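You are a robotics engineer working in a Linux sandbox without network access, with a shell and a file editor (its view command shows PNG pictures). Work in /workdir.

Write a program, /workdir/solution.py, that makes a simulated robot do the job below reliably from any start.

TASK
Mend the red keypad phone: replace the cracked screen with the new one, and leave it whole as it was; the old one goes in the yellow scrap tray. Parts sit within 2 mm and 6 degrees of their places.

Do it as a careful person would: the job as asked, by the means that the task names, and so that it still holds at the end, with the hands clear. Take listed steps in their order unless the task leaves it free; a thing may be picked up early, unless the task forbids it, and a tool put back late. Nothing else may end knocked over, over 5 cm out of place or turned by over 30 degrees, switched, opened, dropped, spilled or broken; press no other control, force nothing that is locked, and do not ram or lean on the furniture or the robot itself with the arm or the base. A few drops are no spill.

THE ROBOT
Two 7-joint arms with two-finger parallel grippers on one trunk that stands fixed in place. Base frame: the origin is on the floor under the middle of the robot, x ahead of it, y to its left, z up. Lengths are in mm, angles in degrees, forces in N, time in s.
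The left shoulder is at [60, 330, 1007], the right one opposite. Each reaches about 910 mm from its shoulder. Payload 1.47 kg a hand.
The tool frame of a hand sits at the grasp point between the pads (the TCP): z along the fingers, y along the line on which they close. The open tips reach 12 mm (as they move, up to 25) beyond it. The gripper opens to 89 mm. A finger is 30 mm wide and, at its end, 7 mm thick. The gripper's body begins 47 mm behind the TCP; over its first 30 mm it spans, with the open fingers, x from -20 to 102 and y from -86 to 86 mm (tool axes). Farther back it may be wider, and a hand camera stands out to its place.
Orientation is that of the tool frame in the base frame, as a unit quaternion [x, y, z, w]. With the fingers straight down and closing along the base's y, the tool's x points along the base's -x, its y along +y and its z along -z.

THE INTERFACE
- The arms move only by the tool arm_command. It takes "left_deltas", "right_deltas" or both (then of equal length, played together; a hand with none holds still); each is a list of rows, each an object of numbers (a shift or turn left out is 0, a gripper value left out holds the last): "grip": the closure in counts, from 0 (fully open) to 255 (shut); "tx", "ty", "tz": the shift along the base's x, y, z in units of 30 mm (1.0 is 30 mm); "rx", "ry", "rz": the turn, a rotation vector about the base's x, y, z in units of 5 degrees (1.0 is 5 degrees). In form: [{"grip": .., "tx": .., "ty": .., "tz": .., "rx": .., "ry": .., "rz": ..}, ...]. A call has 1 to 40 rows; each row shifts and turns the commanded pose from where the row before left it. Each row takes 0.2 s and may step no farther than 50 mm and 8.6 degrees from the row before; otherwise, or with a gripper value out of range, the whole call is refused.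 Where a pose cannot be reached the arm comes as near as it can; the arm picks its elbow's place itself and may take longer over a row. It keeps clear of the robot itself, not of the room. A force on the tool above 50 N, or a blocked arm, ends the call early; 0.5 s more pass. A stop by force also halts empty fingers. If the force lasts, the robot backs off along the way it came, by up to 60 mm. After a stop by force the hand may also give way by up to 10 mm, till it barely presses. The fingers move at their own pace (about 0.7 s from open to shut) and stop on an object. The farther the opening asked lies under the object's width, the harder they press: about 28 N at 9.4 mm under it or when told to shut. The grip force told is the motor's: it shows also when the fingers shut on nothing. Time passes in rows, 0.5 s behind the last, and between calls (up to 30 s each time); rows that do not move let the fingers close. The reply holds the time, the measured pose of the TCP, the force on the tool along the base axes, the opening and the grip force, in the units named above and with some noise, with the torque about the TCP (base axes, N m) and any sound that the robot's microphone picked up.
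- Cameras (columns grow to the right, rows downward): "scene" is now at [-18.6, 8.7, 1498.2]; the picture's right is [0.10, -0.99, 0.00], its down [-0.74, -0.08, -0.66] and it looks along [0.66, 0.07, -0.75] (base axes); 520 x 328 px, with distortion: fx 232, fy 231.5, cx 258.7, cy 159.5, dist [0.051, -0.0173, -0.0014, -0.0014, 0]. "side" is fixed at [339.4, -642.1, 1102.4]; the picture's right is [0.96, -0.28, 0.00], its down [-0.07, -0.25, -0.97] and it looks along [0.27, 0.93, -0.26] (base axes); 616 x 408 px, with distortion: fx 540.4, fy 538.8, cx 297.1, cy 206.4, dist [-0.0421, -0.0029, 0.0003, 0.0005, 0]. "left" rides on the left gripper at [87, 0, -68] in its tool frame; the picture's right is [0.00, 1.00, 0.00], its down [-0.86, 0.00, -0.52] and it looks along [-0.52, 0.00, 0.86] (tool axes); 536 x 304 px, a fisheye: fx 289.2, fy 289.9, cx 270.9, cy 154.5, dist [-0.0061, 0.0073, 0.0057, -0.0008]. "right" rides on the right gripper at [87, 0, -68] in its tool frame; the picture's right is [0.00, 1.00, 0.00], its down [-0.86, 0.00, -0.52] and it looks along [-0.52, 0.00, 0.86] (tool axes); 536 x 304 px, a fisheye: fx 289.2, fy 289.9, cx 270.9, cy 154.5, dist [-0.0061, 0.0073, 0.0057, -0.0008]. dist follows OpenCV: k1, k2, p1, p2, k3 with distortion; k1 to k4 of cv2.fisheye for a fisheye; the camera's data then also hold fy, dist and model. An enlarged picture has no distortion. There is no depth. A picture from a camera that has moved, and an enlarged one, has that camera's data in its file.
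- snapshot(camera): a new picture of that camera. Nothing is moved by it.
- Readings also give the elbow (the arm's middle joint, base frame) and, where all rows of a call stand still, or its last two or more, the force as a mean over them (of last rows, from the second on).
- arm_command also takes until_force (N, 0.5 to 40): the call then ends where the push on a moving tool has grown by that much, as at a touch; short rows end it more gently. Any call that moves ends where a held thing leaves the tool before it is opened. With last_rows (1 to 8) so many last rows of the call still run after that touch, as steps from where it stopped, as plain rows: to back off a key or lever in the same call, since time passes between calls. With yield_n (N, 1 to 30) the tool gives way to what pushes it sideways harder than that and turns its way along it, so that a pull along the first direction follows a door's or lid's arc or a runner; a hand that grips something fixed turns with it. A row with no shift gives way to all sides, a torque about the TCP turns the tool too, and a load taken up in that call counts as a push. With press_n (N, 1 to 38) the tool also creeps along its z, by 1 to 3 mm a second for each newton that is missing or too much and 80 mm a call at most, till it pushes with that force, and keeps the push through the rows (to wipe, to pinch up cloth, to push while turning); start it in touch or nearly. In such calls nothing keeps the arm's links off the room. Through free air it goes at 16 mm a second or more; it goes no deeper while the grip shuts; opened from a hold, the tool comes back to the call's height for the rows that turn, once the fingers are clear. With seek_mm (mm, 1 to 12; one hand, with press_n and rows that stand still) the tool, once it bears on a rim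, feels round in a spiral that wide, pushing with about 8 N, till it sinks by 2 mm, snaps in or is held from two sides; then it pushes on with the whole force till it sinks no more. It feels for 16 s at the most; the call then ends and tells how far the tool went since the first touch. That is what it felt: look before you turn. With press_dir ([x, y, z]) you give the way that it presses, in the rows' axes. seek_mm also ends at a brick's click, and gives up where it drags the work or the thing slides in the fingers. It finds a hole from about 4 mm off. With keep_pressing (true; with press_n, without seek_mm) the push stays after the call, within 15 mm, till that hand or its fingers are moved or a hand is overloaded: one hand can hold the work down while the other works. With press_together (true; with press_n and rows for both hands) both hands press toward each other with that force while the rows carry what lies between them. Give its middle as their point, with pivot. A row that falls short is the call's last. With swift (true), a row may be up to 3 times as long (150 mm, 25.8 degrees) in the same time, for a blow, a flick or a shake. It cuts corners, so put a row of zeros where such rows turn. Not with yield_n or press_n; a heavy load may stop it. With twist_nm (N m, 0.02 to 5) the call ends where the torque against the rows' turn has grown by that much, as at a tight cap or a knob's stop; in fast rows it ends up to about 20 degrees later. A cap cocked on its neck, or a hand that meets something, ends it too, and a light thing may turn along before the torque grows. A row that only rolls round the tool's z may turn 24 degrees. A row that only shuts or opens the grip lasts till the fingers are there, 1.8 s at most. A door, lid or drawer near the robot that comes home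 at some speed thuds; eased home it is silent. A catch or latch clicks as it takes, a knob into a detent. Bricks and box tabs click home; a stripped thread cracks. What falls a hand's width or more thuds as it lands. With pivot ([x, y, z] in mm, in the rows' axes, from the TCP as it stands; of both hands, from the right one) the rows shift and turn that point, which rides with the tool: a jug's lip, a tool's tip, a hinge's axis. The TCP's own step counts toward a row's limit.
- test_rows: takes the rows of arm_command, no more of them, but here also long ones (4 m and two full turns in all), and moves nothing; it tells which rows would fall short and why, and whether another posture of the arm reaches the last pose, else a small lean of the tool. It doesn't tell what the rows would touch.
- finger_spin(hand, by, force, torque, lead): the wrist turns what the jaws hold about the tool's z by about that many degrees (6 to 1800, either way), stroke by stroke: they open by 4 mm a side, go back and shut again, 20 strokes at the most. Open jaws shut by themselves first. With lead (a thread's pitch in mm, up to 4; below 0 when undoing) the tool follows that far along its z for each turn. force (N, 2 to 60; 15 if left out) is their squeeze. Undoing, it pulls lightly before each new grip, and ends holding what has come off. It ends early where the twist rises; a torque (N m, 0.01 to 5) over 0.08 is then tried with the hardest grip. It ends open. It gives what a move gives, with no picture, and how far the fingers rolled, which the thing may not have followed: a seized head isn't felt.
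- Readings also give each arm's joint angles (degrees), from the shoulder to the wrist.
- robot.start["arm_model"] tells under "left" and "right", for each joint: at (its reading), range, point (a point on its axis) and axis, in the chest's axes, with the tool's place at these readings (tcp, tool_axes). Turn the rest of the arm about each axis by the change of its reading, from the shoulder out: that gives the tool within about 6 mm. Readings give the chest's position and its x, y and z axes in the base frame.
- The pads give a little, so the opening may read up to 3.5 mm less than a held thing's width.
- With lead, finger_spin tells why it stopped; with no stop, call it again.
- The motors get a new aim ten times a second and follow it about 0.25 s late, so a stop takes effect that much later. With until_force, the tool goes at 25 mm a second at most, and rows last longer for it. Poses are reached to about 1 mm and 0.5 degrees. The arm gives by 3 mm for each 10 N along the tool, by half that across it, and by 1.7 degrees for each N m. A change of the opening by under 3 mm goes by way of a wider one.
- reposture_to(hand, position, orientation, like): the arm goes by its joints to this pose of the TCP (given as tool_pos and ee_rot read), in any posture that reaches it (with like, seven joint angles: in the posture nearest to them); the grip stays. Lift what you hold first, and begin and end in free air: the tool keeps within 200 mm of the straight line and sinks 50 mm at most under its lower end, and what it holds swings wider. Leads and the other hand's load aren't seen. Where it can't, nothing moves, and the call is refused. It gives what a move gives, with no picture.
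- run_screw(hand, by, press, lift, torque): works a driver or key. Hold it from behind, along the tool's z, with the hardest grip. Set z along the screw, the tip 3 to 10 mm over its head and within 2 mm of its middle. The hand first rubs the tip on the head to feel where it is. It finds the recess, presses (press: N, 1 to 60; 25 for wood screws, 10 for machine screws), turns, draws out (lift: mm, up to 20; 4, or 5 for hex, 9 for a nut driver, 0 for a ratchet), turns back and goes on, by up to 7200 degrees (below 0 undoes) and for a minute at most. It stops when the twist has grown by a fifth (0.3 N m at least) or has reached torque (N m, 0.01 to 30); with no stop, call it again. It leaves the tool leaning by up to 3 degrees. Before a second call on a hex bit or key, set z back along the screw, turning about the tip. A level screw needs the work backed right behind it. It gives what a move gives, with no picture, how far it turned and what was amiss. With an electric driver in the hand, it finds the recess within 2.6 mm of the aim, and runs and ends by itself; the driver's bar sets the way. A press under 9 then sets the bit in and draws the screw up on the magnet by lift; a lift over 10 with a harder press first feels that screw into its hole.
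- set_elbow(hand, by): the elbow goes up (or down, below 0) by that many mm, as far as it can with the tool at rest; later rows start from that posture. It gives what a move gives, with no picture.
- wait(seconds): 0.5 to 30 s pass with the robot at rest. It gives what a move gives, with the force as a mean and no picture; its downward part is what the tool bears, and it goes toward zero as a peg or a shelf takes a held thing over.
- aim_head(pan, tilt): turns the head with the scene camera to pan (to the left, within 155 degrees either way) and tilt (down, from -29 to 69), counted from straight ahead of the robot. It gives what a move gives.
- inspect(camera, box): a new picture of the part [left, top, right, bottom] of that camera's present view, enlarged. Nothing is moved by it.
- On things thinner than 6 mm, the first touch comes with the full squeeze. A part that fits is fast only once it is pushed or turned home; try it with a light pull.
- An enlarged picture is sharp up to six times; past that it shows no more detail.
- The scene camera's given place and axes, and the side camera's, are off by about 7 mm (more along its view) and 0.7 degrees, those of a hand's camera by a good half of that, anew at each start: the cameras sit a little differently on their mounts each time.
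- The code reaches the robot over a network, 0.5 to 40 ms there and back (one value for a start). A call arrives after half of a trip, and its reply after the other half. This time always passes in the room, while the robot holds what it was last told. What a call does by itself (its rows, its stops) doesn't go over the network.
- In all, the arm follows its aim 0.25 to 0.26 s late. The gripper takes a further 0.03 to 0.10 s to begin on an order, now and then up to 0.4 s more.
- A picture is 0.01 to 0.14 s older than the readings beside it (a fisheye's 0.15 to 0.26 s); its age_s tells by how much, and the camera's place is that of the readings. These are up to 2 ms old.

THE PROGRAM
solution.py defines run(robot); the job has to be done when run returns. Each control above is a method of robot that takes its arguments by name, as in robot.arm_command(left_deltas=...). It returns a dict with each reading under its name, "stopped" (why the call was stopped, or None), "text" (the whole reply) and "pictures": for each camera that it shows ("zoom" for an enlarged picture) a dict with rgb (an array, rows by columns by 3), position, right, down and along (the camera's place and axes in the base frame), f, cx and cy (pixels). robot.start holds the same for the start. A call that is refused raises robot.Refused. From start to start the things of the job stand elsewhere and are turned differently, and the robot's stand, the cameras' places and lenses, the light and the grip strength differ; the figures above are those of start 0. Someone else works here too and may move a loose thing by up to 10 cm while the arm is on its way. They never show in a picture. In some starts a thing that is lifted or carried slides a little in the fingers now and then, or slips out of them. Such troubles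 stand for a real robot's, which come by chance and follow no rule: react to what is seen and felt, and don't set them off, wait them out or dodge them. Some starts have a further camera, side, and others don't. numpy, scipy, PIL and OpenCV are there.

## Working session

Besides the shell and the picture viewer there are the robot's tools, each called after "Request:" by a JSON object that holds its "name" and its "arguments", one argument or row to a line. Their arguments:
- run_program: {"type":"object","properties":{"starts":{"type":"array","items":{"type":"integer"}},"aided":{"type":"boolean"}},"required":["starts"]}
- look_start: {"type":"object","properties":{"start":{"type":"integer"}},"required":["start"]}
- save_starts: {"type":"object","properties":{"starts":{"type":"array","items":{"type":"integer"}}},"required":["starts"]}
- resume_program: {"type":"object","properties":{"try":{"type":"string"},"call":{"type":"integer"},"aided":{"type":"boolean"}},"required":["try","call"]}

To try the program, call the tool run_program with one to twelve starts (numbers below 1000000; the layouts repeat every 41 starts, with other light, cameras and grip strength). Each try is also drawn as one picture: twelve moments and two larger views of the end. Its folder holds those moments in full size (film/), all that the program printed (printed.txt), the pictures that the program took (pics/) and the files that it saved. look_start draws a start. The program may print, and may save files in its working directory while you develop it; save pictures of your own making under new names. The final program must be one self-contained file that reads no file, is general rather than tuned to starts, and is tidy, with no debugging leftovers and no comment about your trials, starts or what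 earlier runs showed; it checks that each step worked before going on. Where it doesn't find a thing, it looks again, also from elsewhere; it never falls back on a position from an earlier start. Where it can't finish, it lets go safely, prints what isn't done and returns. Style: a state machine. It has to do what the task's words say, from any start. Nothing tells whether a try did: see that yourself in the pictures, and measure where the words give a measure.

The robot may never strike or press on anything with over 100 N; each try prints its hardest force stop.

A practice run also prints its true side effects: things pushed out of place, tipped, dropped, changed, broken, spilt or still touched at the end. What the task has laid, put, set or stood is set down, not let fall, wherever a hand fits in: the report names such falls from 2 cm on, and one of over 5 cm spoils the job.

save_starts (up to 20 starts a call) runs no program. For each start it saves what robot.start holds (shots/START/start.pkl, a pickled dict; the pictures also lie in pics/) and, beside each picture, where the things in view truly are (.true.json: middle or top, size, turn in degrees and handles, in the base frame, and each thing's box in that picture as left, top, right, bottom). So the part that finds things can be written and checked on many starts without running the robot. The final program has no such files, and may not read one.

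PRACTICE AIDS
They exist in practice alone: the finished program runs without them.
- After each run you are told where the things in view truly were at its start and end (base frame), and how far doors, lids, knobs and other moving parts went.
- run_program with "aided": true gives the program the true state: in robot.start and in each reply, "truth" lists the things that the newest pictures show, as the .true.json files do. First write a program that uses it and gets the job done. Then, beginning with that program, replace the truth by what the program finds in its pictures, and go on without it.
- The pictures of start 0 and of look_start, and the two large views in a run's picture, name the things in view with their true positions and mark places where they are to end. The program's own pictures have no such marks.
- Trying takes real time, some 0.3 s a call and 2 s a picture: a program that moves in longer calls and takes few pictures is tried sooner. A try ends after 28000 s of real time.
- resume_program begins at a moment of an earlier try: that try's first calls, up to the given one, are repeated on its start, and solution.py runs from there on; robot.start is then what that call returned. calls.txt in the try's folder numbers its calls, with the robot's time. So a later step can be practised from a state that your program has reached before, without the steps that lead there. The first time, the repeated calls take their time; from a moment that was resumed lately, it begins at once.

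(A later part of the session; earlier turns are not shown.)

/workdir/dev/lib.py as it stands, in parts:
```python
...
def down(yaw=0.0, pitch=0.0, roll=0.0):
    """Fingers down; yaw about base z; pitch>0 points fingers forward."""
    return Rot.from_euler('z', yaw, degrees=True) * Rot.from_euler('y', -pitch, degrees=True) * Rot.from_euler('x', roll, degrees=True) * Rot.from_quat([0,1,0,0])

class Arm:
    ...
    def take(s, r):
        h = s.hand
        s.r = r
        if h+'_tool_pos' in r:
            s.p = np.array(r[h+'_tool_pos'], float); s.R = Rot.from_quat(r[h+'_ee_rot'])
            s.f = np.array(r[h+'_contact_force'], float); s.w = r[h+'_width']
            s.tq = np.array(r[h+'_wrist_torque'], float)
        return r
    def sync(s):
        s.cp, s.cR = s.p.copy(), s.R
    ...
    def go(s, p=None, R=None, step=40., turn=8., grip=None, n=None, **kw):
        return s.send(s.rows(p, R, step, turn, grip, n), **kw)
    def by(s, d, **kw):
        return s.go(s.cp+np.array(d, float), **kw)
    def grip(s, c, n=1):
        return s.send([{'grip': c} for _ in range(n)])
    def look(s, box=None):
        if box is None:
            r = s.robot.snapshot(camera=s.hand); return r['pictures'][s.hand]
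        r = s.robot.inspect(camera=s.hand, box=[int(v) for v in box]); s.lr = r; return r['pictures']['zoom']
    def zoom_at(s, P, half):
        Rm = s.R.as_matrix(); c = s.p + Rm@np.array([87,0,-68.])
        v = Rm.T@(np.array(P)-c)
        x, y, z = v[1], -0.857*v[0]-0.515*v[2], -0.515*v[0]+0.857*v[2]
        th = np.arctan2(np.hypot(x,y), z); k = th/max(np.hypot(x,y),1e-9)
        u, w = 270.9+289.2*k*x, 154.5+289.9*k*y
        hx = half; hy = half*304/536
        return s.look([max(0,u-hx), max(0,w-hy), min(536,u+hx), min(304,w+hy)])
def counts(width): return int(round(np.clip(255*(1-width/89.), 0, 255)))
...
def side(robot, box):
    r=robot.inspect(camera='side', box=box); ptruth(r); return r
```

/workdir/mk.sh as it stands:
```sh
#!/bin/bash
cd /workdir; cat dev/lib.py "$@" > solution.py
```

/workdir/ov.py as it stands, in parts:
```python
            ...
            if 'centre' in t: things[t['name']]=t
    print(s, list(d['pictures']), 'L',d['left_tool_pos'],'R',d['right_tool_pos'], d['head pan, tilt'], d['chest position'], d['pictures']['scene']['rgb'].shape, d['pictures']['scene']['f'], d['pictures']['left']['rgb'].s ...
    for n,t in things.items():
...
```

View /workdir/pics/m.png

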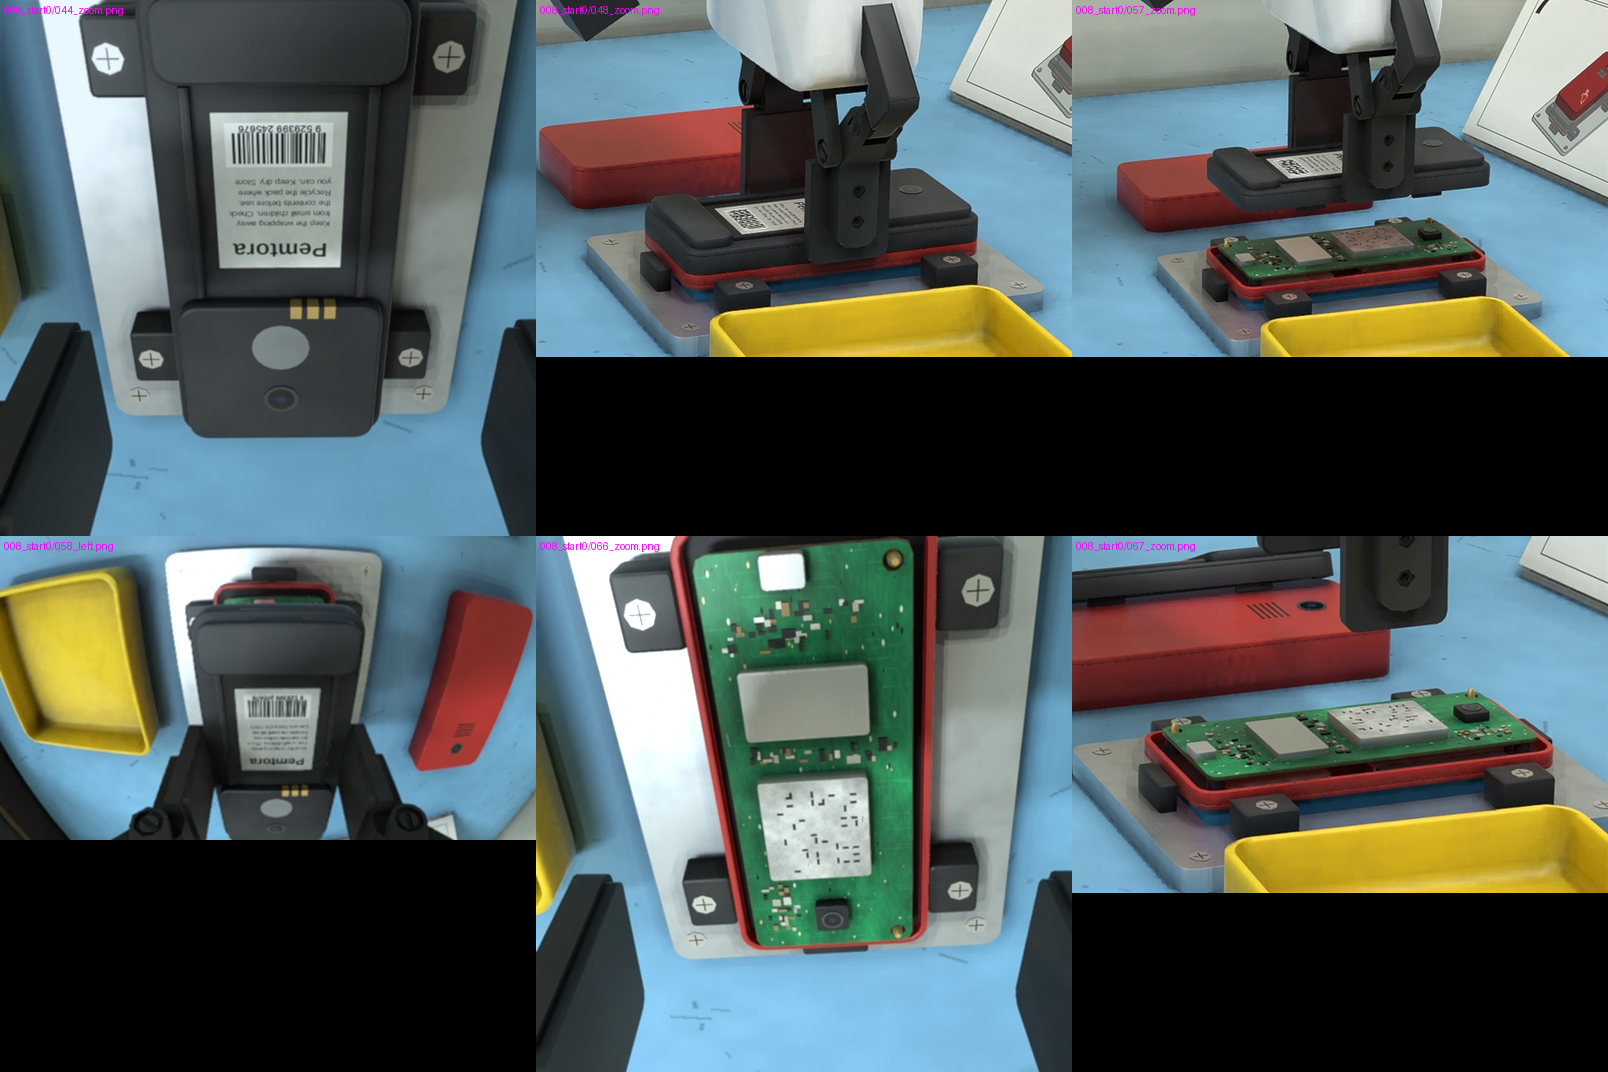

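View /workdir/runs/008_start0/film.png

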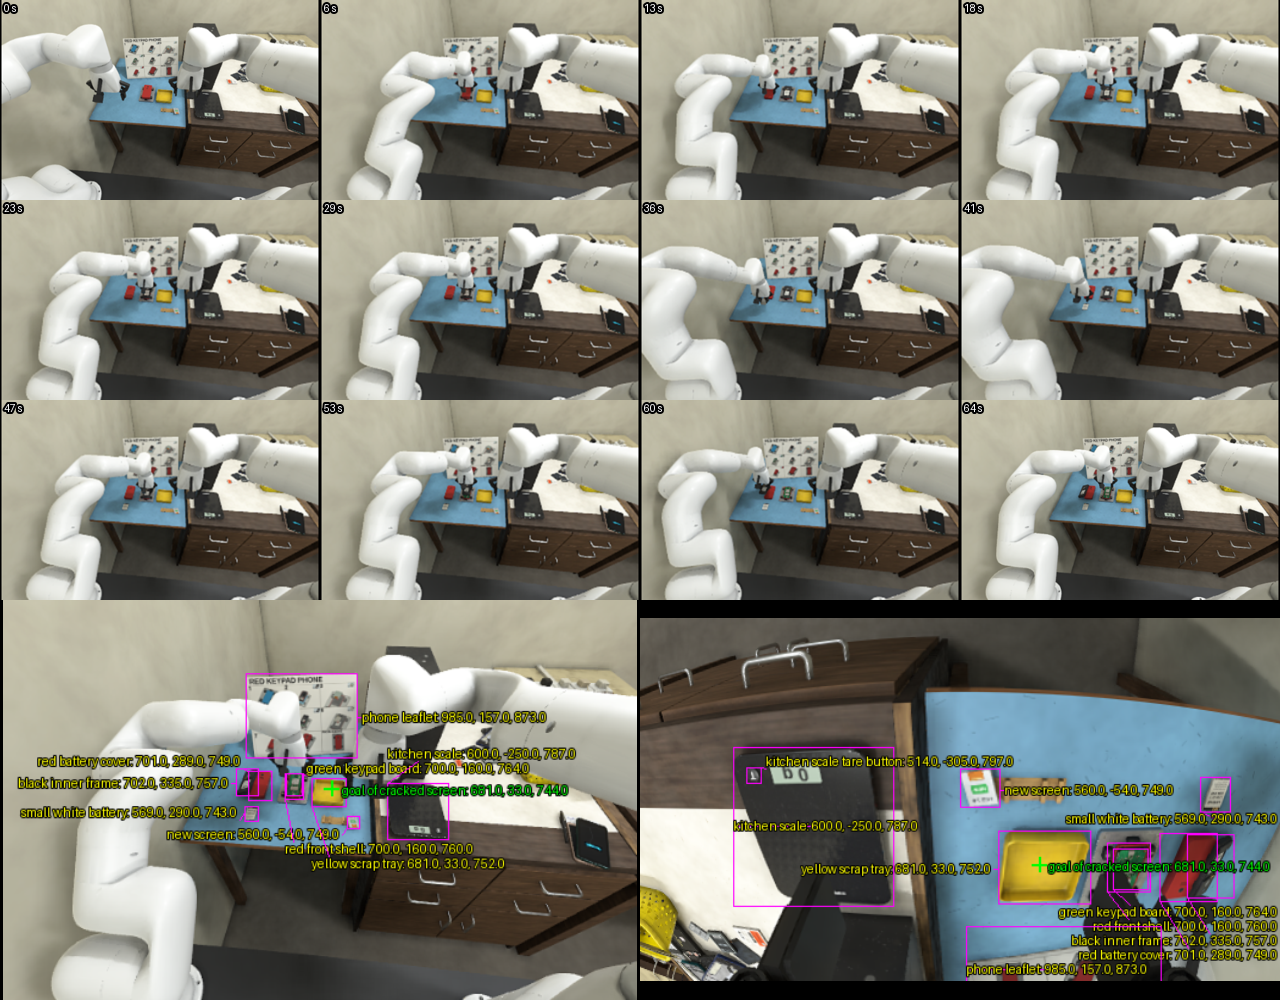

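```bash
cd /workdir; cat > dev/cam.py <<'EOF'
import numpy as np, cv2, json, pickle
from PIL import Image
np.set_printoptions(precision=2, suppress=True, linewidth=160)
def load(path):
    d=json.load(open(path.replace('.png','.json')))
    for k in ('position','right','down','along'): d[k]=np.array(d[k],float)
    d['rgb']=np.array(Image.open(path).convert('RGB'))
    return d
def K(p): return np.array([[p['f'],0,p['cx']],[0,p.get('fy',p['f']),p['cy']],[0,0,1.]])
def rays(p, uv):
    uv=np.array(uv,float).reshape(-1,1,2)
    if p.get('model')=='fisheye': n=cv2.fisheye.undistortPoints(uv,K(p),np.array(p['dist'],float))
    else: n=cv2.undistortPoints(uv,K(p),np.array(p.get('dist',[0]*5),float))
    n=n.reshape(-1,2)
    return n[:,:1]*p['right']+n[:,1:]*p['down']+p['along']
def onz(p,uv,z):
    d=rays(p,uv); return p['position']+d*((z-p['position'][2])/d[:,2:])
def proj(p,P):
    P=np.array(P,float).reshape(-1,3)-p['position']
    c=np.stack([P@p['right'],P@p['down'],P@p['along']],1)
    if p.get('model')=='fisheye': return cv2.fisheye.projectPoints(c[:,None],np.zeros(3),np.zeros(3),K(p),np.array(p['dist'],float))[0].reshape(-1,2)
    return cv2.projectPoints(c[:,None],np.zeros(3),np.zeros(3),K(p),np.array(p.get('dist',[0]*5),float))[0].reshape(-1,2)
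def ortho(p,c,z,half,res):
    """top view; rows = -x (far at top), cols = -y (left at left)"""
    hx,hy=(half,half) if np.isscalar(half) else half
    xs=c[0]+hx-np.arange(int(2*hx*res)+1)/res; ys=c[1]+hy-np.arange(int(2*hy*res)+1)/res
    X,Y=np.meshgrid(xs,ys,indexing='ij')
    uv=proj(p,np.stack([X,Y,np.full_like(X,z)],-1)).reshape(*X.shape,2).astype(np.float32)
    return cv2.remap(p['rgb'],uv[...,0],uv[...,1],cv2.INTER_CUBIC)
def grid(im,c,half,res,step):
    im=im.copy(); hx,hy=(half,half) if np.isscalar(half) else half
    ov=im.copy()
    for d in np.arange(-(hx//step)*step,hx+1e-6,step):
        r=int(round((hx-d)*res)); cv2.line(ov,(0,r),(im.shape[1],r),(255,0,255),1); cv2.putText(im,'%g'%d,(0,r),0,0.35,(255,255,0)); cv2.putText(ov,'%g'%d,(0,r),0,0.35,(255,255,0))
    for d in np.arange(-(hy//step)*step,hy+1e-6,step):
        r=int(round((hy-d)*res)); cv2.line(ov,(r,0),(r,im.shape[0]),(255,0,255),1); cv2.putText(im,'%g'%d,(r,10),0,0.35,(255,255,0)); cv2.putText(ov,'%g'%d,(r,10),0,0.35,(255,255,0))
    return cv2.addWeighted(im,0.65,ov,0.35,0)
EOF
cat > t.py <<'EOF'
import sys; sys.path.insert(0,'dev')
from cam import *
ims=[]
for s,c in ((1,(700,160)),(14,(650,160))):
    d=pickle.load(open(f'shots/{s}/start.pkl','rb'))
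    im=ortho(d['pictures']['scene'],c,740,(450,500),0.8)
    ims.append(grid(im,c,(450,500),0.8,50))
Image.fromarray(np.hstack(ims)).save('pics/m.png')
for s in range(20):
    d=pickle.load(open(f'shots/{s}/start.pkl','rb'))
    print(s,d['left_tool_pos'],d['left_ee_rot'],d['left_elbow'],d['left_joint angles'],d['right_ee_rot'])
EOF
python3 t.py
```

```text
0 [390.8, 248.0, 1049.0] [0.0, 1.0, 0.0, 0.0] [-20.0, 364.5, 1289.2] [20.6, -27.2, -5.4, 129.2, -2.5, 78.0, -163.6] [0.0, 1.0, 0.0, 0.0]
1 [532.8, 375.0, 1045.3] [0.0, 1.0, -0.001, 0.0] [104.6, 332.4, 1300.8] [-9.3, -0.9, 3.7, 105.1, 0.1, 75.8, 174.4] [0.0, 1.0, 0.0, 0.0]
2 [364.5, 285.3, 1088.2] [0.0, 1.0, 0.0, 0.0] [-13.9, 462.9, 1261.1] [51.8, -39.8, -29.0, 126.1, -18.1, 90.0, -151.3] [0.0, 1.0, 0.0, 0.0]
3 [504.0, 433.1, 1043.3] [0.0, 1.0, 0.0, 0.0] [91.6, 320.2, 1302.6] [-53.6, -5.9, 38.6, 109.4, 3.8, 75.3, 163.8] [0.0, 1.0, 0.0, 0.0]
4 [479.2, 235.4, 982.8] [0.0, 1.0, 0.0, 0.0] [79.2, 363.0, 1299.7] [56.7, -11.0, -41.3, 123.1, -8.0, 65.4, -160.8] [0.0, 1.0, 0.0, 0.0]
5 [490.9, 358.9, 1057.5] [0.0, 1.0, 0.0, 0.0] [94.9, 204.3, 1274.5] [-83.7, -28.6, 64.3, 110.8, 25.8, 83.3, 154.2] [0.0, 1.0, 0.0, 0.0]
6 [382.1, 261.0, 1088.9] [0.0, 1.0, 0.0, 0.0] [-16.7, 402.2, 1284.7] [34.5, -30.3, -16.4, 123.7, -8.2, 85.6, -159.2] [0.0, 1.0, 0.0, 0.0]
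7 [414.4, 206.5, 1077.7] [0.0, 1.0, 0.0, 0.0] [16.3, 355.6, 1298.6] [26.6, -20.2, -6.1, 118.8, -2.1, 81.3, -158.8] [0.0, 1.0, 0.0, 0.0]
8 [450.1, 283.8, 1003.3] [0.0, 1.0, 0.0, 0.0] [44.4, 413.3, 1292.4] [54.5, -22.2, -41.7, 127.0, -15.5, 70.7, -159.8] [0.0, 1.0, 0.0, 0.0]
9 [525.2, 369.3, 1043.4] [0.0, 1.0, -0.001, 0.0] [102.4, 333.1, 1303.9] [-10.3, -2.4, 5.3, 107.1, 0.3, 75.3, 174.9] [0.0, 1.0, 0.0, 0.0]
10 [414.2, 336.9, 1031.1] [0.0, 1.0, 0.0, 0.0] [11.2, 199.5, 1270.5] [-53.8, -34.5, 41.2, 128.9, 22.3, 79.3, 157.6] [0.0, 1.0, 0.0, 0.0]
11 [417.2, 325.1, 1024.6] [0.0, 1.0, 0.0, 0.0] [1.5, 227.3, 1279.7] [-44.8, -30.7, 36.8, 129.7, 18.4, 76.4, 163.5] [0.0, 1.0, 0.0, 0.0]
12 [383.2, 259.8, 1081.4] [0.0, 1.0, 0.0, 0.0] [29.7, 484.4, 1259.6] [66.3, -39.3, -37.2, 123.7, -22.5, 89.5, -143.8] [0.0, 1.0, 0.0, 0.0]
13 [401.3, 352.0, 1038.2] [0.0, 1.0, 0.0, 0.0] [6.2, 192.5, 1261.7] [-55.7, -37.1, 39.4, 129.6, 22.8, 81.4, 153.9] [0.0, 1.0, 0.0, 0.0]
14 [460.2, 343.4, 1019.5] [0.0, 1.0, 0.0, 0.0] [45.9, 237.4, 1288.2] [-57.9, -23.7, 47.8, 123.2, 18.1, 74.1, 162.3] [0.0, 1.0, 0.0, 0.0]
15 [427.4, 430.8, 1089.1] [0.0, 1.0, 0.0, 0.0] [68.5, 210.0, 1280.2] [-75.9, -30.2, 45.5, 114.9, 21.1, 87.5, 144.5] [0.0, 1.0, 0.0, 0.0]
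16 [465.4, 306.7, 985.0] [0.0, 1.0, 0.0, 0.0] [56.6, 185.1, 1266.4] [-70.3, -32.3, 62.2, 125.9, 29.7, 72.9, 158.3] [0.0, 1.0, 0.0, 0.0]
17 [405.2, 223.8, 1069.4] [0.0, 1.0, 0.0, 0.0] [-1.3, 364.9, 1297.8] [25.2, -23.0, -6.5, 122.5, -2.6, 80.4, -160.4] [0.0, 1.0, 0.0, 0.0]
18 [452.3, 283.8, 993.8] [0.0, 1.0, 0.0, 0.0] [39.8, 356.9, 1302.5] [24.1, -15.9, -15.8, 128.3, -4.6, 67.1, -169.3] [0.0, 1.0, 0.0, 0.0]
19 [451.8, 283.3, 1021.4] [0.0, 1.0, 0.0, 0.0] [33.4, 365.1, 1300.2] [29.4, -17.2, -19.9, 124.5, -6.1, 71.8, -167.9] [0.0, 1.0, 0.0, 0.0]
```

View /workdir/pics/m.png

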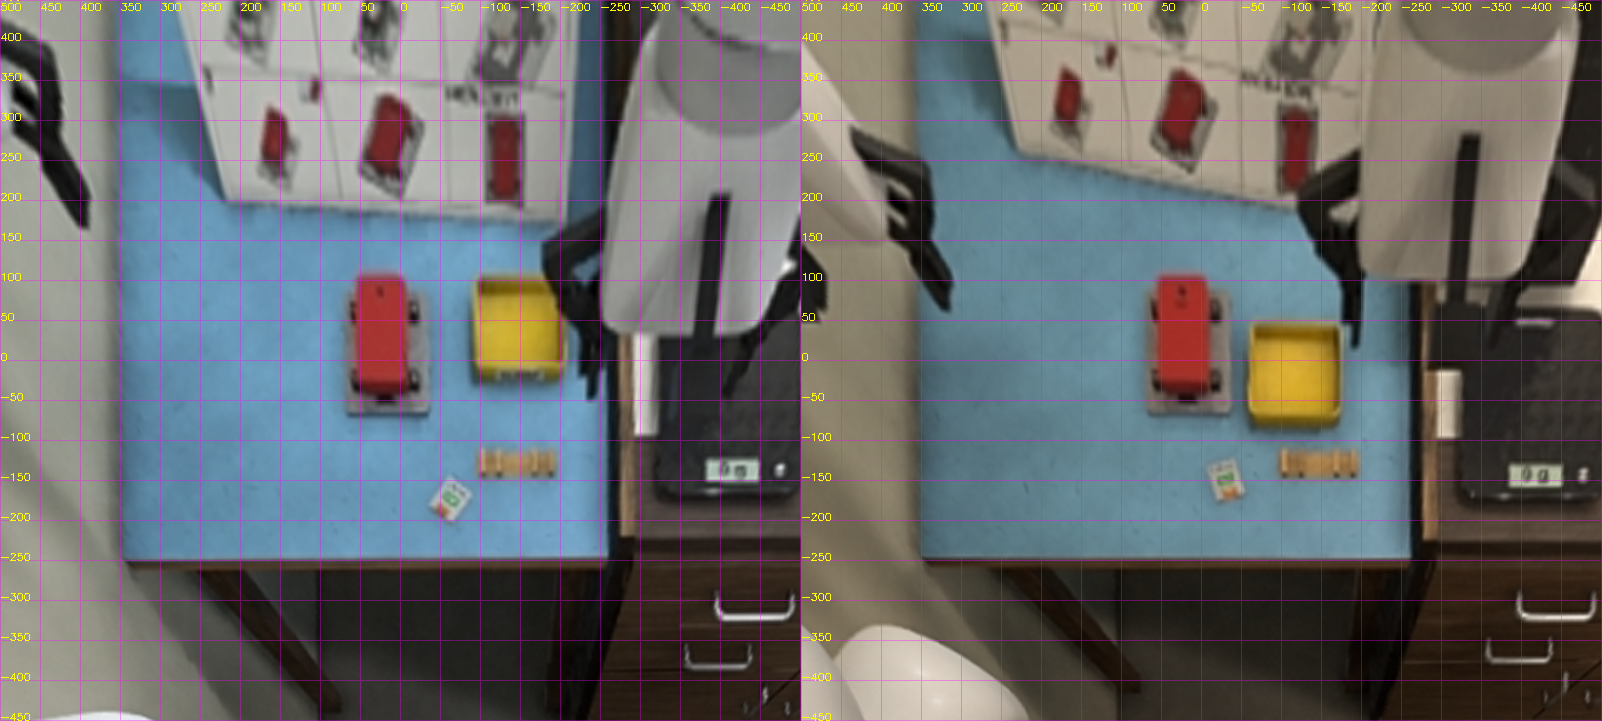

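```bash
cd /workdir; cat > dev/e1.py <<'EOF'
def run(robot):
    L = Arm(robot,'left')
    P = np.array([700,160,0.])
    def el(tag):
        print(tag, L.p, 'elbow', L.r['left_elbow'], L.r['left_joint angles'], [l[:120] for l in L.r['text'].split('\n') if not l.startswith(('left_','right_','time_s','chest','head','left joints'))])
    def tour():
        for d in ([0,0,830],[0,0,800],[0,0,830],[0,100,830],[0,100,790],[0,0,830],[-140,100,830],[-140,100,790],[0,0,830],[-140,-100,830],[0,0,830]):
            L.go(P+d, down(), log=False); el('go')
    tour()
    L.take(robot.set_elbow(hand='left', by=100)); el('set'); L.sync()
    tour()
    L.take(robot.reposture_to(hand='left', position=[700,160,850], orientation=[0,1,0,0], like=[-20,40,50,90,-30,60,-170])); el('rep'); L.sync()
    tour(); tour()
EOF
./mk.sh dev/e1.py
```

```text
(no output)
```

Request:
{"name": "run_program", "arguments": {
  "starts": [0],
  "aided": true
}}

```text
start 0: the program ran to its end; ended at 68 s after 46 calls; force stops 0; side effects: none; picture: runs/009_start0/film.png
truly, at the start (base frame, mm): new screen middle [560.0, -54.0, 749.0], turned -73.0 degrees; red front shell middle [700.0, 160.0, 760.0], turned -90.0 degrees; red battery cover middle [700.0, 160.0, 768.0], turned -90.0 degrees; yellow scrap tray top [681.0, 33.0, 744.0], turned 88.0 degrees; kitchen scale middle [600.0, -250.0, 787.0], turned -90.0 degrees; kitchen scale tare button middle [514.0, -305.0, 797.0], slid to -0.0 (shut 0.0, open 2.0); yellow scrap tray middle [681.0, 33.0, 752.0], turned 88.0 degrees
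truly, at the end (base frame, mm): new screen middle [560.0, -54.0, 749.0], turned -73.0 degrees; red front shell middle [700.0, 160.0, 760.0], turned -90.0 degrees; red battery cover middle [700.0, 160.0, 768.0], turned -90.0 degrees; yellow scrap tray top [681.0, 33.0, 744.0], turned 88.0 degrees; yellow scrap tray middle [681.0, 33.0, 752.0], turned 88.0 degrees; phone leaflet middle [985.0, 157.0, 873.0], turned -80.0 degrees; kitchen scale middle [600.0, -250.0, 787.0], turned -90.0 degrees; kitchen scale tare button middle [514.0, -305.0, 797.0], slid to -0.0 (shut 0.0, open 2.0)
truly, parts that move: kitchen scale tare button slides from 0 (shut) to 2 (open) mm: -0 at the start, -0 to -0 on the way, -0 at the end; top left drawer slides from 0 (shut) to 280 (open) mm: 0 at the start, 0 to 0 on the way, 0 at the end
ps so far: 2', 'stopped in row 1 (left hand): the arm was blocked; the commanded pose is now the measured one']
go [699.7 162.5 829.5] elbow [314.0, 318.2, 1160.2] [-3.3, 49.7, 28.2, 71.6, -23.5, 64.4, -153.7] ['hardest press of base, trunk or arm so far: 31 N', 'stops so far: 2']
go [560.5  63.9 829.2] elbow [252.2, 304.6, 1232.6] [-1.1, 32.2, 33.6, 102.7, -21.9, 51.9, -137.9] ['hardest press of base, trunk or arm so far: 31 N', 'stops so far: 2']
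go [700.1 160.4 829.6] elbow [316.0, 319.9, 1160.4] [-3.3, 50.1, 28.5, 71.1, -23.7, 64.6, -153.4] ['hardest press of base, trunk or arm so far: 31 N', 'stops so far: 2']
go [699.7 160.7 829.4] elbow [316.0, 319.9, 1160.4] [-3.3, 49.9, 28.4, 71.4, -23.8, 64.4, -153.2] ['hardest press of base, trunk or arm so far: 31 N', 'stops so far: 2']
go [699.2 160.  799.9] elbow [318.8, 317.7, 1151.5] [-3.1, 52.1, 27.7, 72.6, -24.7, 61.2, -152.6] ['hardest press of base, trunk or arm so far: 31 N', 'stops so far: 2']
go [698.2 160.5 830.2] elbow [316.6, 320.9, 1161.6] [-3.4, 49.5, 28.5, 71.9, -23.7, 64.4, -153.2] ['hardest press of base, trunk or arm so far: 31 N', 'stops so far: 2']
go [698.9 260.3 830.6] elbow [299.1, 361.6, 1179.9] [-13.7, 45.5, 28.5, 79.0, -22.8, 61.4, -161.3] ['hardest press of base, trunk or arm so far: 31 N', 'stops so far: 2']
go [698.7 261.1 790.3] elbow [310.5, 364.7, 1163.5] [-13.3, 48.8, 27.3, 80.1, -24.3, 57.2, -160.6] ['hardest press of base, trunk or arm so far: 31 N', 'stops so far: 2']
go [698.7 163.8 828.5] elbow [311.2, 321.3, 1164.0] [-3.7, 49.6, 28.5, 72.1, -23.8, 64.1, -153.3] ['hardest press of base, trunk or arm so far: 31 N', 'stops so far: 2']
go [559.9 259.1 827.4] elbow [205.6, 364.4, 1261.6] [-24.8, 21.1, 34.5, 118.8, -16.8, 45.0, -160.0] ['hardest press of base, trunk or arm so far: 31 N', 'stops so far: 2']
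go [559.1 259.7 787.9] elbow [224.0, 369.2, 1249.1] [-23.0, 25.8, 31.9, 119.8, -21.0, 40.0, -157.2] ['hardest press of base, trunk or arm so far: 31 N', 'stops so far: 2']
go [699.3 159.7 828.4] elbow [315.1, 320.9, 1160.0] [-3.4, 50.1, 28.8, 71.3, -24.1, 64.7, -153.0] ['hardest press of base, trunk or arm so far: 31 N', 'stops so far: 2']
go [558.4  61.5 828.3] elbow [252.8, 303.1, 1232.2] [-1.3, 32.2, 34.2, 103.1, -22.6, 51.7, -136.8] ['hardest press of base, trunk or arm so far: 31 N', 'stops so far: 2']
go [699.2 160.8 828.8] elbow [315.5, 320.7, 1160.4] [-3.7, 50.1, 29.1, 71.4, -24.2, 64.6, -153.2] ['hardest press of base, trunk or arm so far: 31 N', 'stops so far: 2']
```

```bash
cd /workdir; cat runs/009_start0/printed.txt | cut -c1-250
```

```text
go [698.6 160.3 829.6] elbow [297.6, 259.1, 1175.1] [17.5, 46.0, -4.0, 72.8, 3.3, 61.3, -166.8] []
go [697.9 160.8 798.5] elbow [301.2, 256.6, 1164.4] [17.2, 48.2, -3.5, 74.2, 3.1, 57.8, -166.8] []
go [698.2 160.1 827.5] elbow [298.7, 256.2, 1170.1] [18.4, 46.2, -5.3, 72.9, 4.3, 61.1, -167.4] []
go [699.7 259.5 830.5] elbow [293.9, 294.8, 1191.5] [10.0, 42.1, -5.2, 79.4, 4.0, 58.7, -176.0] []
go [699.3 259.2 789.7] elbow [302.5, 302.4, 1175.7] [6.2, 45.3, 0.2, 80.9, -0.2, 53.9, -173.6] []
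go [700.9 164.  830.3] elbow [300.0, 274.3, 1172.2] [13.2, 46.3, 2.0, 72.2, -1.7, 61.6, -164.6] []
go [559.2 259.7 828.8] elbow [195.0, 314.5, 1271.2] [5.6, 17.2, 2.6, 119.5, -1.1, 43.4, -171.2] []
go [559.  259.7 788. ] elbow [216.1, 307.2, 1258.1] [8.2, 21.9, -0.2, 120.5, 0.1, 37.7, -172.1] []
go [701.6 160.1 832.4] elbow [303.0, 268.6, 1172.9] [13.4, 46.6, 2.2, 71.1, -1.9, 62.4, -164.2] []
go [559.   62.  831.6] elbow [222.2, 249.3, 1244.5] [24.7, 27.2, 4.0, 103.7, -2.5, 49.1, -150.2] []
go [699.6 158.3 831.6] elbow [299.2, 272.3, 1169.5] [13.1, 46.3, 3.0, 71.8, -2.3, 62.1, -164.0] []
set [699.9 159.1 831.4] elbow [300.5, 271.2, 1173.3] [13.1, 46.3, 2.8, 72.0, -2.3, 61.8, -163.9] ['left hand out of reach, approached as far as the arm can: row 1']
go [700.  160.1 829.3] elbow [302.6, 271.2, 1172.8] [13.0, 46.3, 2.9, 72.2, -2.3, 61.5, -164.0] []
go [700.7 160.9 801.3] elbow [307.0, 266.8, 1162.4] [14.0, 48.4, 1.1, 73.4, -0.9, 58.0, -164.8] []
go [699.9 161.  829.5] elbow [300.8, 269.8, 1170.3] [13.8, 46.2, 1.5, 72.4, -1.2, 61.3, -164.6] []
go [698.  260.7 828.4] elbow [293.0, 307.1, 1194.1] [5.1, 41.7, 1.5, 80.3, -1.2, 58.0, -173.2] []
go [699.2 259.  793. ] elbow [299.2, 308.7, 1180.2] [5.0, 44.8, 1.8, 81.3, -1.6, 53.6, -172.8] []
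go [699.9 160.9 828.8] elbow [302.2, 272.7, 1170.1] [12.5, 46.3, 3.6, 72.3, -3.1, 61.6, -163.4] []
go [561.1 261.4 828.3] elbow [197.3, 317.7, 1271.7] [3.6, 17.5, 4.4, 119.1, -1.9, 43.4, -170.9] []
go [560.4 262.8 788.1] elbow [219.6, 311.1, 1261.5] [6.0, 22.1, 1.7, 120.3, -1.0, 37.7, -171.7] []
go [700.4 161.6 826.8] elbow [302.0, 274.2, 1171.8] [12.1, 46.5, 3.9, 72.4, -3.2, 61.2, -163.6] []
go [561.5  61.7 827.9] elbow [225.9, 252.4, 1242.0] [23.0, 28.1, 5.8, 103.1, -3.6, 49.1, -149.5] []
go [701.1 159.4 827.9] elbow [304.8, 271.7, 1167.9] [11.9, 47.0, 4.5, 71.3, -3.6, 62.0, -163.4] []
rep [701.  159.8 849.6] elbow [317.6, 336.2, 1155.5] [-8.8, 52.1, 39.3, 69.0, -32.3, 69.6, -149.5] []
go [699.3 159.8 830.1] elbow [322.4, 338.7, 1151.7] [-8.8, 53.0, 38.6, 70.7, -32.8, 67.2, -149.0] []
go [700.5 160.6 804.4] elbow [323.1, 336.7, 1140.5] [-8.7, 54.9, 37.6, 71.6, -33.8, 64.3, -148.6] []
go [699.7 160.5 830.3] elbow [322.6, 335.1, 1152.1] [-8.7, 52.9, 38.4, 70.6, -32.6, 67.3, -149.2] []
go [697.4 252.6 830.7] elbow [305.0, 381.9, 1170.7] [-19.6, 48.7, 38.8, 78.5, -31.4, 63.9, -157.1] ['the left forearm leant on something, up to 38 N']
go [699.7 254.  819.2] elbow [304.1, 369.2, 1172.1] [-15.6, 47.7, 32.3, 79.0, -27.3, 60.8, -159.2] ['the left forearm leant on something, up to 32 N', 'hardest press of base, trunk or arm so far: 31 N', 'stops so far: 1', 'stopped in row 1 (left hand
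go [698.9 161.9 829.8] elbow [317.9, 328.9, 1158.1] [-5.9, 50.5, 32.5, 72.0, -27.3, 64.8, -151.4] ['hardest press of base, trunk or arm so far: 31 N', 'stops so far: 1']
go [559.2 259.4 830.5] elbow [207.1, 374.5, 1266.1] [-29.7, 22.0, 39.8, 118.6, -19.5, 46.0, -158.1] ['hardest press of base, trunk or arm so far: 31 N', 'stops so far: 1']
go [560.8 257.5 815.4] elbow [211.3, 362.8, 1261.0] [-22.9, 22.4, 32.6, 118.9, -17.5, 43.3, -159.7] ['the left forearm leant on something, up to 36 N', 'hardest press of base, trunk or arm so far: 31 N', 'stops so far: 2', 'stopped in row 1 (left han
go [699.7 162.5 829.5] elbow [314.0, 318.2, 1160.2] [-3.3, 49.7, 28.2, 71.6, -23.5, 64.4, -153.7] ['hardest press of base, trunk or arm so far: 31 N', 'stops so far: 2']
go [560.5  63.9 829.2] elbow [252.2, 304.6, 1232.6] [-1.1, 32.2, 33.6, 102.7, -21.9, 51.9, -137.9] ['hardest press of base, trunk or arm so far: 31 N', 'stops so far: 2']
go [700.1 160.4 829.6] elbow [316.0, 319.9, 1160.4] [-3.3, 50.1, 28.5, 71.1, -23.7, 64.6, -153.4] ['hardest press of base, trunk or arm so far: 31 N', 'stops so far: 2']
go [699.7 160.7 829.4] elbow [316.0, 319.9, 1160.4] [-3.3, 49.9, 28.4, 71.4, -23.8, 64.4, -153.2] ['hardest press of base, trunk or arm so far: 31 N', 'stops so far: 2']
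go [699.2 160.  799.9] elbow [318.8, 317.7, 1151.5] [-3.1, 52.1, 27.7, 72.6, -24.7, 61.2, -152.6] ['hardest press of base, trunk or arm so far: 31 N', 'stops so far: 2']
go [698.2 160.5 830.2] elbow [316.6, 320.9, 1161.6] [-3.4, 49.5, 28.5, 71.9, -23.7, 64.4, -153.2] ['hardest press of base, trunk or arm so far: 31 N', 'stops so far: 2']
go [698.9 260.3 830.6] elbow [299.1, 361.6, 1179.9] [-13.7, 45.5, 28.5, 79.0, -22.8, 61.4, -161.3] ['hardest press of base, trunk or arm so far: 31 N', 'stops so far: 2']
go [698.7 261.1 790.3] elbow [310.5, 364.7, 1163.5] [-13.3, 48.8, 27.3, 80.1, -24.3, 57.2, -160.6] ['hardest press of base, trunk or arm so far: 31 N', 'stops so far: 2']
go [698.7 163.8 828.5] elbow [311.2, 321.3, 1164.0] [-3.7, 49.6, 28.5, 72.1, -23.8, 64.1, -153.3] ['hardest press of base, trunk or arm so far: 31 N', 'stops so far: 2']
go [559.9 259.1 827.4] elbow [205.6, 364.4, 1261.6] [-24.8, 21.1, 34.5, 118.8, -16.8, 45.0, -160.0] ['hardest press of base, trunk or arm so far: 31 N', 'stops so far: 2']
go [559.1 259.7 787.9] elbow [224.0, 369.2, 1249.1] [-23.0, 25.8, 31.9, 119.8, -21.0, 40.0, -157.2] ['hardest press of base, trunk or arm so far: 31 N', 'stops so far: 2']
go [699.3 159.7 828.4] elbow [315.1, 320.9, 1160.0] [-3.4, 50.1, 28.8, 71.3, -24.1, 64.7, -153.0] ['hardest press of base, trunk or arm so far: 31 N', 'stops so far: 2']
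go [558.4  61.5 828.3] elbow [252.8, 303.1, 1232.2] [-1.3, 32.2, 34.2, 103.1, -22.6, 51.7, -136.8] ['hardest press of base, trunk or arm so far: 31 N', 'stops so far: 2']
go [699.2 160.8 828.8] elbow [315.5, 320.7, 1160.4] [-3.7, 50.1, 29.1, 71.4, -24.2, 64.6, -153.2] ['hardest press of base, trunk or arm so far: 31 N', 'stops so far: 2']
```

```bash
cd /workdir; cat > t.py <<'EOF'
import sys; sys.path.insert(0,'dev')
from cam import *
from lib import down
from scipy.spatial.transform import Rotation as Rot
from scipy.optimize import least_squares
d=pickle.load(open('shots/0/start.pkl','rb'))
m=d['arm_model']['left']; ch=np.array(d['chest position'])
def fk(q):
    R=np.eye(3); t=np.zeros(3); pts=[]
    for i in range(7):
        p=np.array(m['point'][i]); a=np.array(m['axis'][i])
        pts.append(R@p+t+ch)
        Ri=Rot.from_rotvec(a*np.radians(q[i]-m['at'][i])).as_matrix()
        t=t+R@(p-Ri@p); R=R@Ri
    return R@np.array(m['tcp'])+t+ch, R@np.array(m['tool_axes']).T, np.array(pts)
def ik(p,Rd,q3,q0):
    def f(q):
        P,R,_=fk(q); return np.r_[P-p, 200*(Rot.from_matrix(R)*Rd.inv()).as_rotvec(), q[2]-q3]
    return least_squares(f,q0).x
print(fk([13.1, 46.3, 3.0, 71.8, -2.3, 62.1, -164.0]))
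for p in ([700,160,830],[700,300,830],[550,160,830],[410,300,800],[750,260,830],[470,160,1000],[560,-54,790]):
    for q3 in (0,-20,-40):
        q=ik(np.array(p),down(180),q3,[20,40,q3,80,0,60,0])
        print(p,q3,q.round(0),fk(q)[2][3].round(0),fk(q)[2][4].round(0))
EOF
python3 t.py
```

```text
(array([699.25, 157.39, 831.99]), array([[-1.,  0., -0.],
       [ 0.,  1., -0.],
       [ 0., -0., -1.]]), array([[  60.1 ,  330.  , 1007.1 ],
       [  60.1 ,  330.  , 1007.1 ],
       [ 266.44,  281.99, 1209.48],
       [ 301.09,  271.09, 1171.61],
       [ 627.04,  179.02, 1078.97],
       [ 627.04,  179.02, 1078.97],
       [ 699.7 ,  157.62,  981.79]]))
[700, 160, 830] 0 [15. 46.  0. 72.  0. 62. 15.] [ 300.  266. 1172.] [ 627.  179. 1077.]
[700, 160, 830] -20 [ 28.  48. -20.  72.  17.  63.   6.] [ 290.  229. 1166.] [ 625.  169. 1077.]
[700, 160, 830] -40 [ 39.  54. -40.  71.  34.  67.  -2.] [ 282.  191. 1149.] [ 624.  158. 1077.]
[700, 300, 830] 0 [ 3. 41.  0. 81.  0. 58.  3.] [ 293.  319. 1192.] [ 624.  304. 1077.]
[700, 300, 830] -20 [ 17.  43. -20.  80.  16.  59.  -6.] [ 291.  278. 1187.] [ 624.  292. 1077.]
[700, 300, 830] -40 [ 30.  49. -40.  79.  33.  64. -15.] [ 291.  236. 1170.] [ 627.  281. 1077.]
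[550, 160, 830] 0 [ 19.  19.   0. 116.   0.  45.  19.] [ 199.  282. 1266.] [ 478.  185. 1077.]
[550, 160, 830] -20 [ 38.  21. -20. 116.  10.  45.  12.] [ 189.  252. 1264.] [ 476.  176. 1077.]
[550, 160, 830] -40 [ 56.  25. -40. 115.  22.  47.   4.] [ 176.  216. 1256.] [ 474.  165. 1077.]
[410, 300, 800] 0 [  5.  -3.   0. 153.  -0.  30.   5.] [  95.  327. 1303.] [ 334.  306. 1047.]
[410, 300, 800] -20 [ 25.  -4. -20. 153.  -2.  30.   7.] [  95.  334. 1303.] [ 335.  309. 1047.]
[410, 300, 800] -40 [ 44.  -4. -40. 153.  -6.  31.   9.] [  96.  342. 1302.] [ 335.  312. 1047.]
[750, 260, 830] 0 [ 6. 55.  0. 56.  0. 68.  6.] [ 329.  303. 1131.] [ 674.  268. 1077.]
[750, 260, 830] -20 [ 16.  57. -20.  56.  18.  70.  -2.] [ 327.  272. 1126.] [ 674.  258. 1077.]
[750, 260, 830] -40 [ 25.  62. -40.  55.  36.  74.  -8.] [ 325.  244. 1111.] [ 675.  249. 1077.]
[470, 160, 1000] 0 [ 23.  -6.  -0. 118.   0.  68.  23.] [  80.  322. 1304.] [ 400.  189. 1247.]
[470, 160, 1000] -20 [ 43.  -6. -20. 118.  -2.  68.  24.] [  84.  332. 1304.] [ 401.  191. 1247.]
[470, 160, 1000] -40 [ 65.  -8. -40. 118.  -6.  68.  27.] [  90.  345. 1303.] [ 402.  194. 1247.]
[560, -54, 790] 0 [38. 43. -0. 85.  0. 52. 38.] [ 248.  186. 1187.] [ 500.   -8. 1037.]
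[560, -54, 790] -20 [ 53.  45. -20.  85.  17.  53.  28.] [ 220.  149. 1181.] [ 493.  -19. 1037.]
[560, -54, 790] -40 [ 66.  51. -40.  84.  36.  59.  18.] [ 192.  112. 1161.] [ 488.  -31. 1037.]
```

```bash
cd /workdir; cat >> dev/lib.py <<'EOF'
def el(L,tag=''):
    print(tag, L.p, 'elbow', L.r['left_elbow'], L.r['left_joint angles'], [l[:120] for l in L.r['text'].split('\n') if not l.startswith(('left_','right_','time_s','chest','head','left joints'))])
def setup(robot, P):
    L = Arm(robot,'left'); R = Arm(robot,'right')
    R.go([380,-330,1100])
    L.go([470,P[1]-20,1030])
    L.take(robot.reposture_to(hand='left', position=[P[0]-40,P[1],930], orientation=[1,0,0,0], like=[40,35,-35,90,25,60,0])); el(L,'rep'); L.sync()
    return L
def putdown(L, p, z0, w):
    L.go([p[0],p[1],L.cp[2]]); el(L)
    L.go([p[0],p[1],z0], step=15)
    L.by([0,0,-15], step=1.5, until_force=3)
    L.grip(counts(w),1)
    L.by([0,0,50], step=20)
EOF
cat > dev/e1.py <<'EOF'
def run(robot):
    P = np.array([700,160,0.])
    L = setup(robot,P); D=down(180)
    L.look()
    L.go(P+[-20,0,830], D, grip=counts(76))
    L.zoom_at(P+[0,0,770], 150)
    L.go(P+[0,0,830])
    L.go(P+[0,0,784], step=10)
    L.grip(counts(48),1)
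    L.by([0,0,8], step=2)
    L.by([0,0,25], step=10)
    L.look([120,0,420,300])
    putdown(L,P+[15,105,0],770,72)
    L.go(P+[-20,0,830], grip=counts(76))
    L.zoom_at(P+[0,0,770], 150)
    L.go(P+[-14,0,830], grip=counts(46))
    L.go(P+[-14,0,795.5], step=10)
    L.grip(counts(24),1)
    L.by([0,0,8], step=2)
    L.by([0,0,10], step=5)
    L.look([170,90,370,290])
    putdown(L,P+[-110,185,0],772,44)
    L.go(P+[-20,0,830], grip=counts(76))
    L.zoom_at(P+[0,0,770], 150)
    L.go(P+[0,0,830], grip=counts(68))
    L.go(P+[0,0,785], step=10)
    L.grip(counts(44),1)
    L.by([0,0,8], step=2)
    L.by([0,0,20], step=5)
    L.look([120,0,420,300])
    putdown(L,P+[-125,105,0],775,68)
    L.go(P+[-20,0,830], grip=counts(76))
    L.zoom_at(P+[0,0,765], 150)
    side(robot,[325,230,415,295])
    L.go(P+[0,0,810], grip=counts(52))
    L.go(P+[0,0,792], step=10)
    L.by([0,0,-15], step=1, until_force=2)
    side(robot,[325,230,415,295])
EOF
./mk.sh dev/e1.py
```

```text
(no output)
```

Request:
{"name": "run_program", "arguments": {
  "starts": [0],
  "aided": true
}}

```text
start 0: the program ran to its end; ended at 61 s after 50 calls; force stops 0; side effects: mend front is still touched; picture: runs/010_start0/film.png
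truly, at the start (base frame, mm): new screen middle [560.0, -54.0, 749.0], turned -73.0 degrees; red front shell middle [700.0, 160.0, 760.0], turned -90.0 degrees; red battery cover middle [700.0, 160.0, 768.0], turned -90.0 degrees; yellow scrap tray top [681.0, 33.0, 744.0], turned 88.0 degrees; kitchen scale middle [600.0, -250.0, 787.0], turned -90.0 degrees; kitchen scale tare button middle [514.0, -305.0, 797.0], slid to -0.0 (shut 0.0, open 2.0); yellow scrap tray middle [681.0, 33.0, 752.0], turned 88.0 degrees
truly, at the end (base frame, mm): new screen middle [560.0, -54.0, 749.0], turned -73.0 degrees; green keypad board middle [699.0, 160.0, 764.0], turned -90.0 degrees; small white battery middle [590.0, 345.0, 743.0], turned -90.0 degrees; red front shell middle [700.0, 160.0, 760.0], turned -90.0 degrees; black inner frame middle [574.0, 265.0, 748.0], turned -90.0 degrees; red battery cover middle [715.0, 265.0, 749.0], turned -90.0 degrees; cracked screen middle [723.0, 160.0, 759.0], turned -90.0 degrees; yellow scrap tray top [681.0, 33.0, 744.0], turned 88.0 degrees; yellow scrap tray middle [681.0, 33.0, 752.0], turned 88.0 degrees; phone leaflet middle [985.0, 157.0, 873.0], turned -80.0 degrees; kitchen scale tare button middle [514.0, -305.0, 797.0], slid to -0.0 (shut 0.0, open 2.0); kitchen scale middle [600.0, -250.0, 787.0], turned -90.0 degrees; bottom left small parts cabinet drawer middle [804.0, -230.0, 807.0], slid to 0.0 (shut 0.0, open 125.0); third left small parts cabinet drawer middle [804.0, -230.0, 880.0], slid to 0.0 (shut 0.0, open 125.0); second left small parts cabinet drawer middle [804.0, -230.0, 953.0], slid to 0.0 (shut 0.0, open 125.0); bottom second small parts cabinet drawer middle [901.0, -230.0, 807.0], slid to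 0.0 (shut 0.0, open 125.0)
truly, parts that move: kitchen scale tare button slides from 0 (shut) to 2 (open) mm: -0 at the start, -0 to -0 on the way, -0 at the end; bottom left small parts cabinet drawer slides from 0 (shut) to 125 (open) mm: 0 at the start, 0 to 0 on the way, 0 at the end; third left small parts cabinet drawer slides from 0 (shut) to 125 (open) mm: 0 at the start, 0 to 0 on the way, 0 at the end; second left small parts cabinet drawer slides from 0 (shut) to 125 (open) mm: 0 at the start, 0 to 0 on the way, 0 at the end; bottom second small parts cabinet drawer slides from 0 (shut) to 125 (open) mm: 0 at the start, 0 to 0 on the way, 0 at the end
t=48.4 l p [574.2 265.4 812.9] cmd [575. 265. 813.] eul [-180.     -0.34   -0.34] F [-0.6  1.  -0.2] T [0.   0.   0.02] w 54.1 gf 25.9 
 [574.2 265.4 812.9] elbow [209.4, 250.2, 1254.3] [37.9, 25.1, -32.5, 115.7, 18.6, 44.7, -5.7] []
 t=50.3 l p [574.  265.7 774.4] cmd [575. 265. 775.] eul [-180.     -0.34   -0.34] F [-1.1  0.6 -0.3] T [0.   0.   0.02] w 54.1 gf 25.5 
 t=52.0 l p [574.8 264.4 768.8] cmd [574.8 264.4 768.8] eul [-180.     -0.34   -0.34] F [-1.2 -0.4  0.3] T [0.01 0.05 0.05] w 54.1 gf 26.1 ["stopped in row 6 (left hand): the force on the tool changed by as much as was asked; the commanded pose now lies on the row's line, as far along as th"]
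 t=52.9 l p [574.2 264.5 768.7] cmd [574.8 264.4 768.8] eul [-180.     -0.34   -0.34] F [ 0.2 -0.6  0.1] T [0.02 0.   0.03] w 68.4 gf 0.1 
 t=54.0 l p [573.8 263.9 819.3] cmd [574.8 264.4 818.8] eul [-180.     -0.34   -0.23] F [-0.2  0.5 -0.3] T [-0.02  0.    0.04] w 68.4 gf 0.1 
 t=55.5 l p [678.  159.5 829.5] cmd [680. 160. 830.] eul [-179.88   -0.34   -0.34] F [ 0.2 -0.1 -0.3] T [-0.02  0.    0.01] w 76.5 gf 0.0 
   T new screen [560.0, -54.0, 749.0] [36.0, 44.0, 5.0] -73.0 17 [740.0, 758.0]
   T green keypad board [699.0, 160.0, 764.0] [44.0, 110.0, 5.0] -90.0 0 [762.0, 767.0]
   T red front shell [700.0, 160.0, 760.0] [54.0, 120.0, 11.0] -90.0 0 [754.0, 766.0]
   T red battery cover [715.0, 265.0, 749.0] [59.0, 125.0, 19.0] -90.0 0 [740.0, 759.0]
   T cracked screen [723.0, 160.0, 759.0] [36.0, 44.0, 5.0] -90.0 0 [756.0, 761.0]
 t=56.8 l p [698.  159.9 810.1] cmd [700. 160. 810.] eul [-180.     -0.34   -0.34] F [-0.3  0.2 -0.1] T [ 0.    0.02 -0.01] w 52.7 gf 0.0 
 t=57.7 l p [698.9 159.8 792.7] cmd [700. 160. 792.] eul [-180.     -0.34   -0.34] F [0.3 0.5 0.4] T [0.03 0.   0.01] w 52.7 gf 0.0 
 t=60.8 l p [699.6 159.6 781.6] cmd [699.6 159.6 781.6] eul [-179.88   -0.34   -0.34] F [-0.2  0.  -0.2] T [0.03 0.02 0.04] w 52.7 gf 1.1 ["stopped in row 13 (left hand): the force on the tool changed by as much as was asked; the commanded pose now lies on the row's line, as far along as t"]
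   T new screen [560.0, -54.0, 749.0] [36.0, 44.0, 5.0] -73.0 17 [740.0, 758.0]
   T green keypad board [699.0, 160.0, 764.0] [44.0, 110.0, 5.0] -90.0 0 [762.0, 767.0]
   T red front shell [700.0, 160.0, 760.0] [54.0, 120.0, 11.0] -90.0 0 [754.0, 766.0]
   T red battery cover [715.0, 265.0, 749.0] [59.0, 125.0, 19.0] -90.0 0 [740.0, 759.0]
   T cracked screen [723.0, 160.0, 759.0] [36.0, 44.0, 5.0] -90.0 0 [756.0, 761.0]
```

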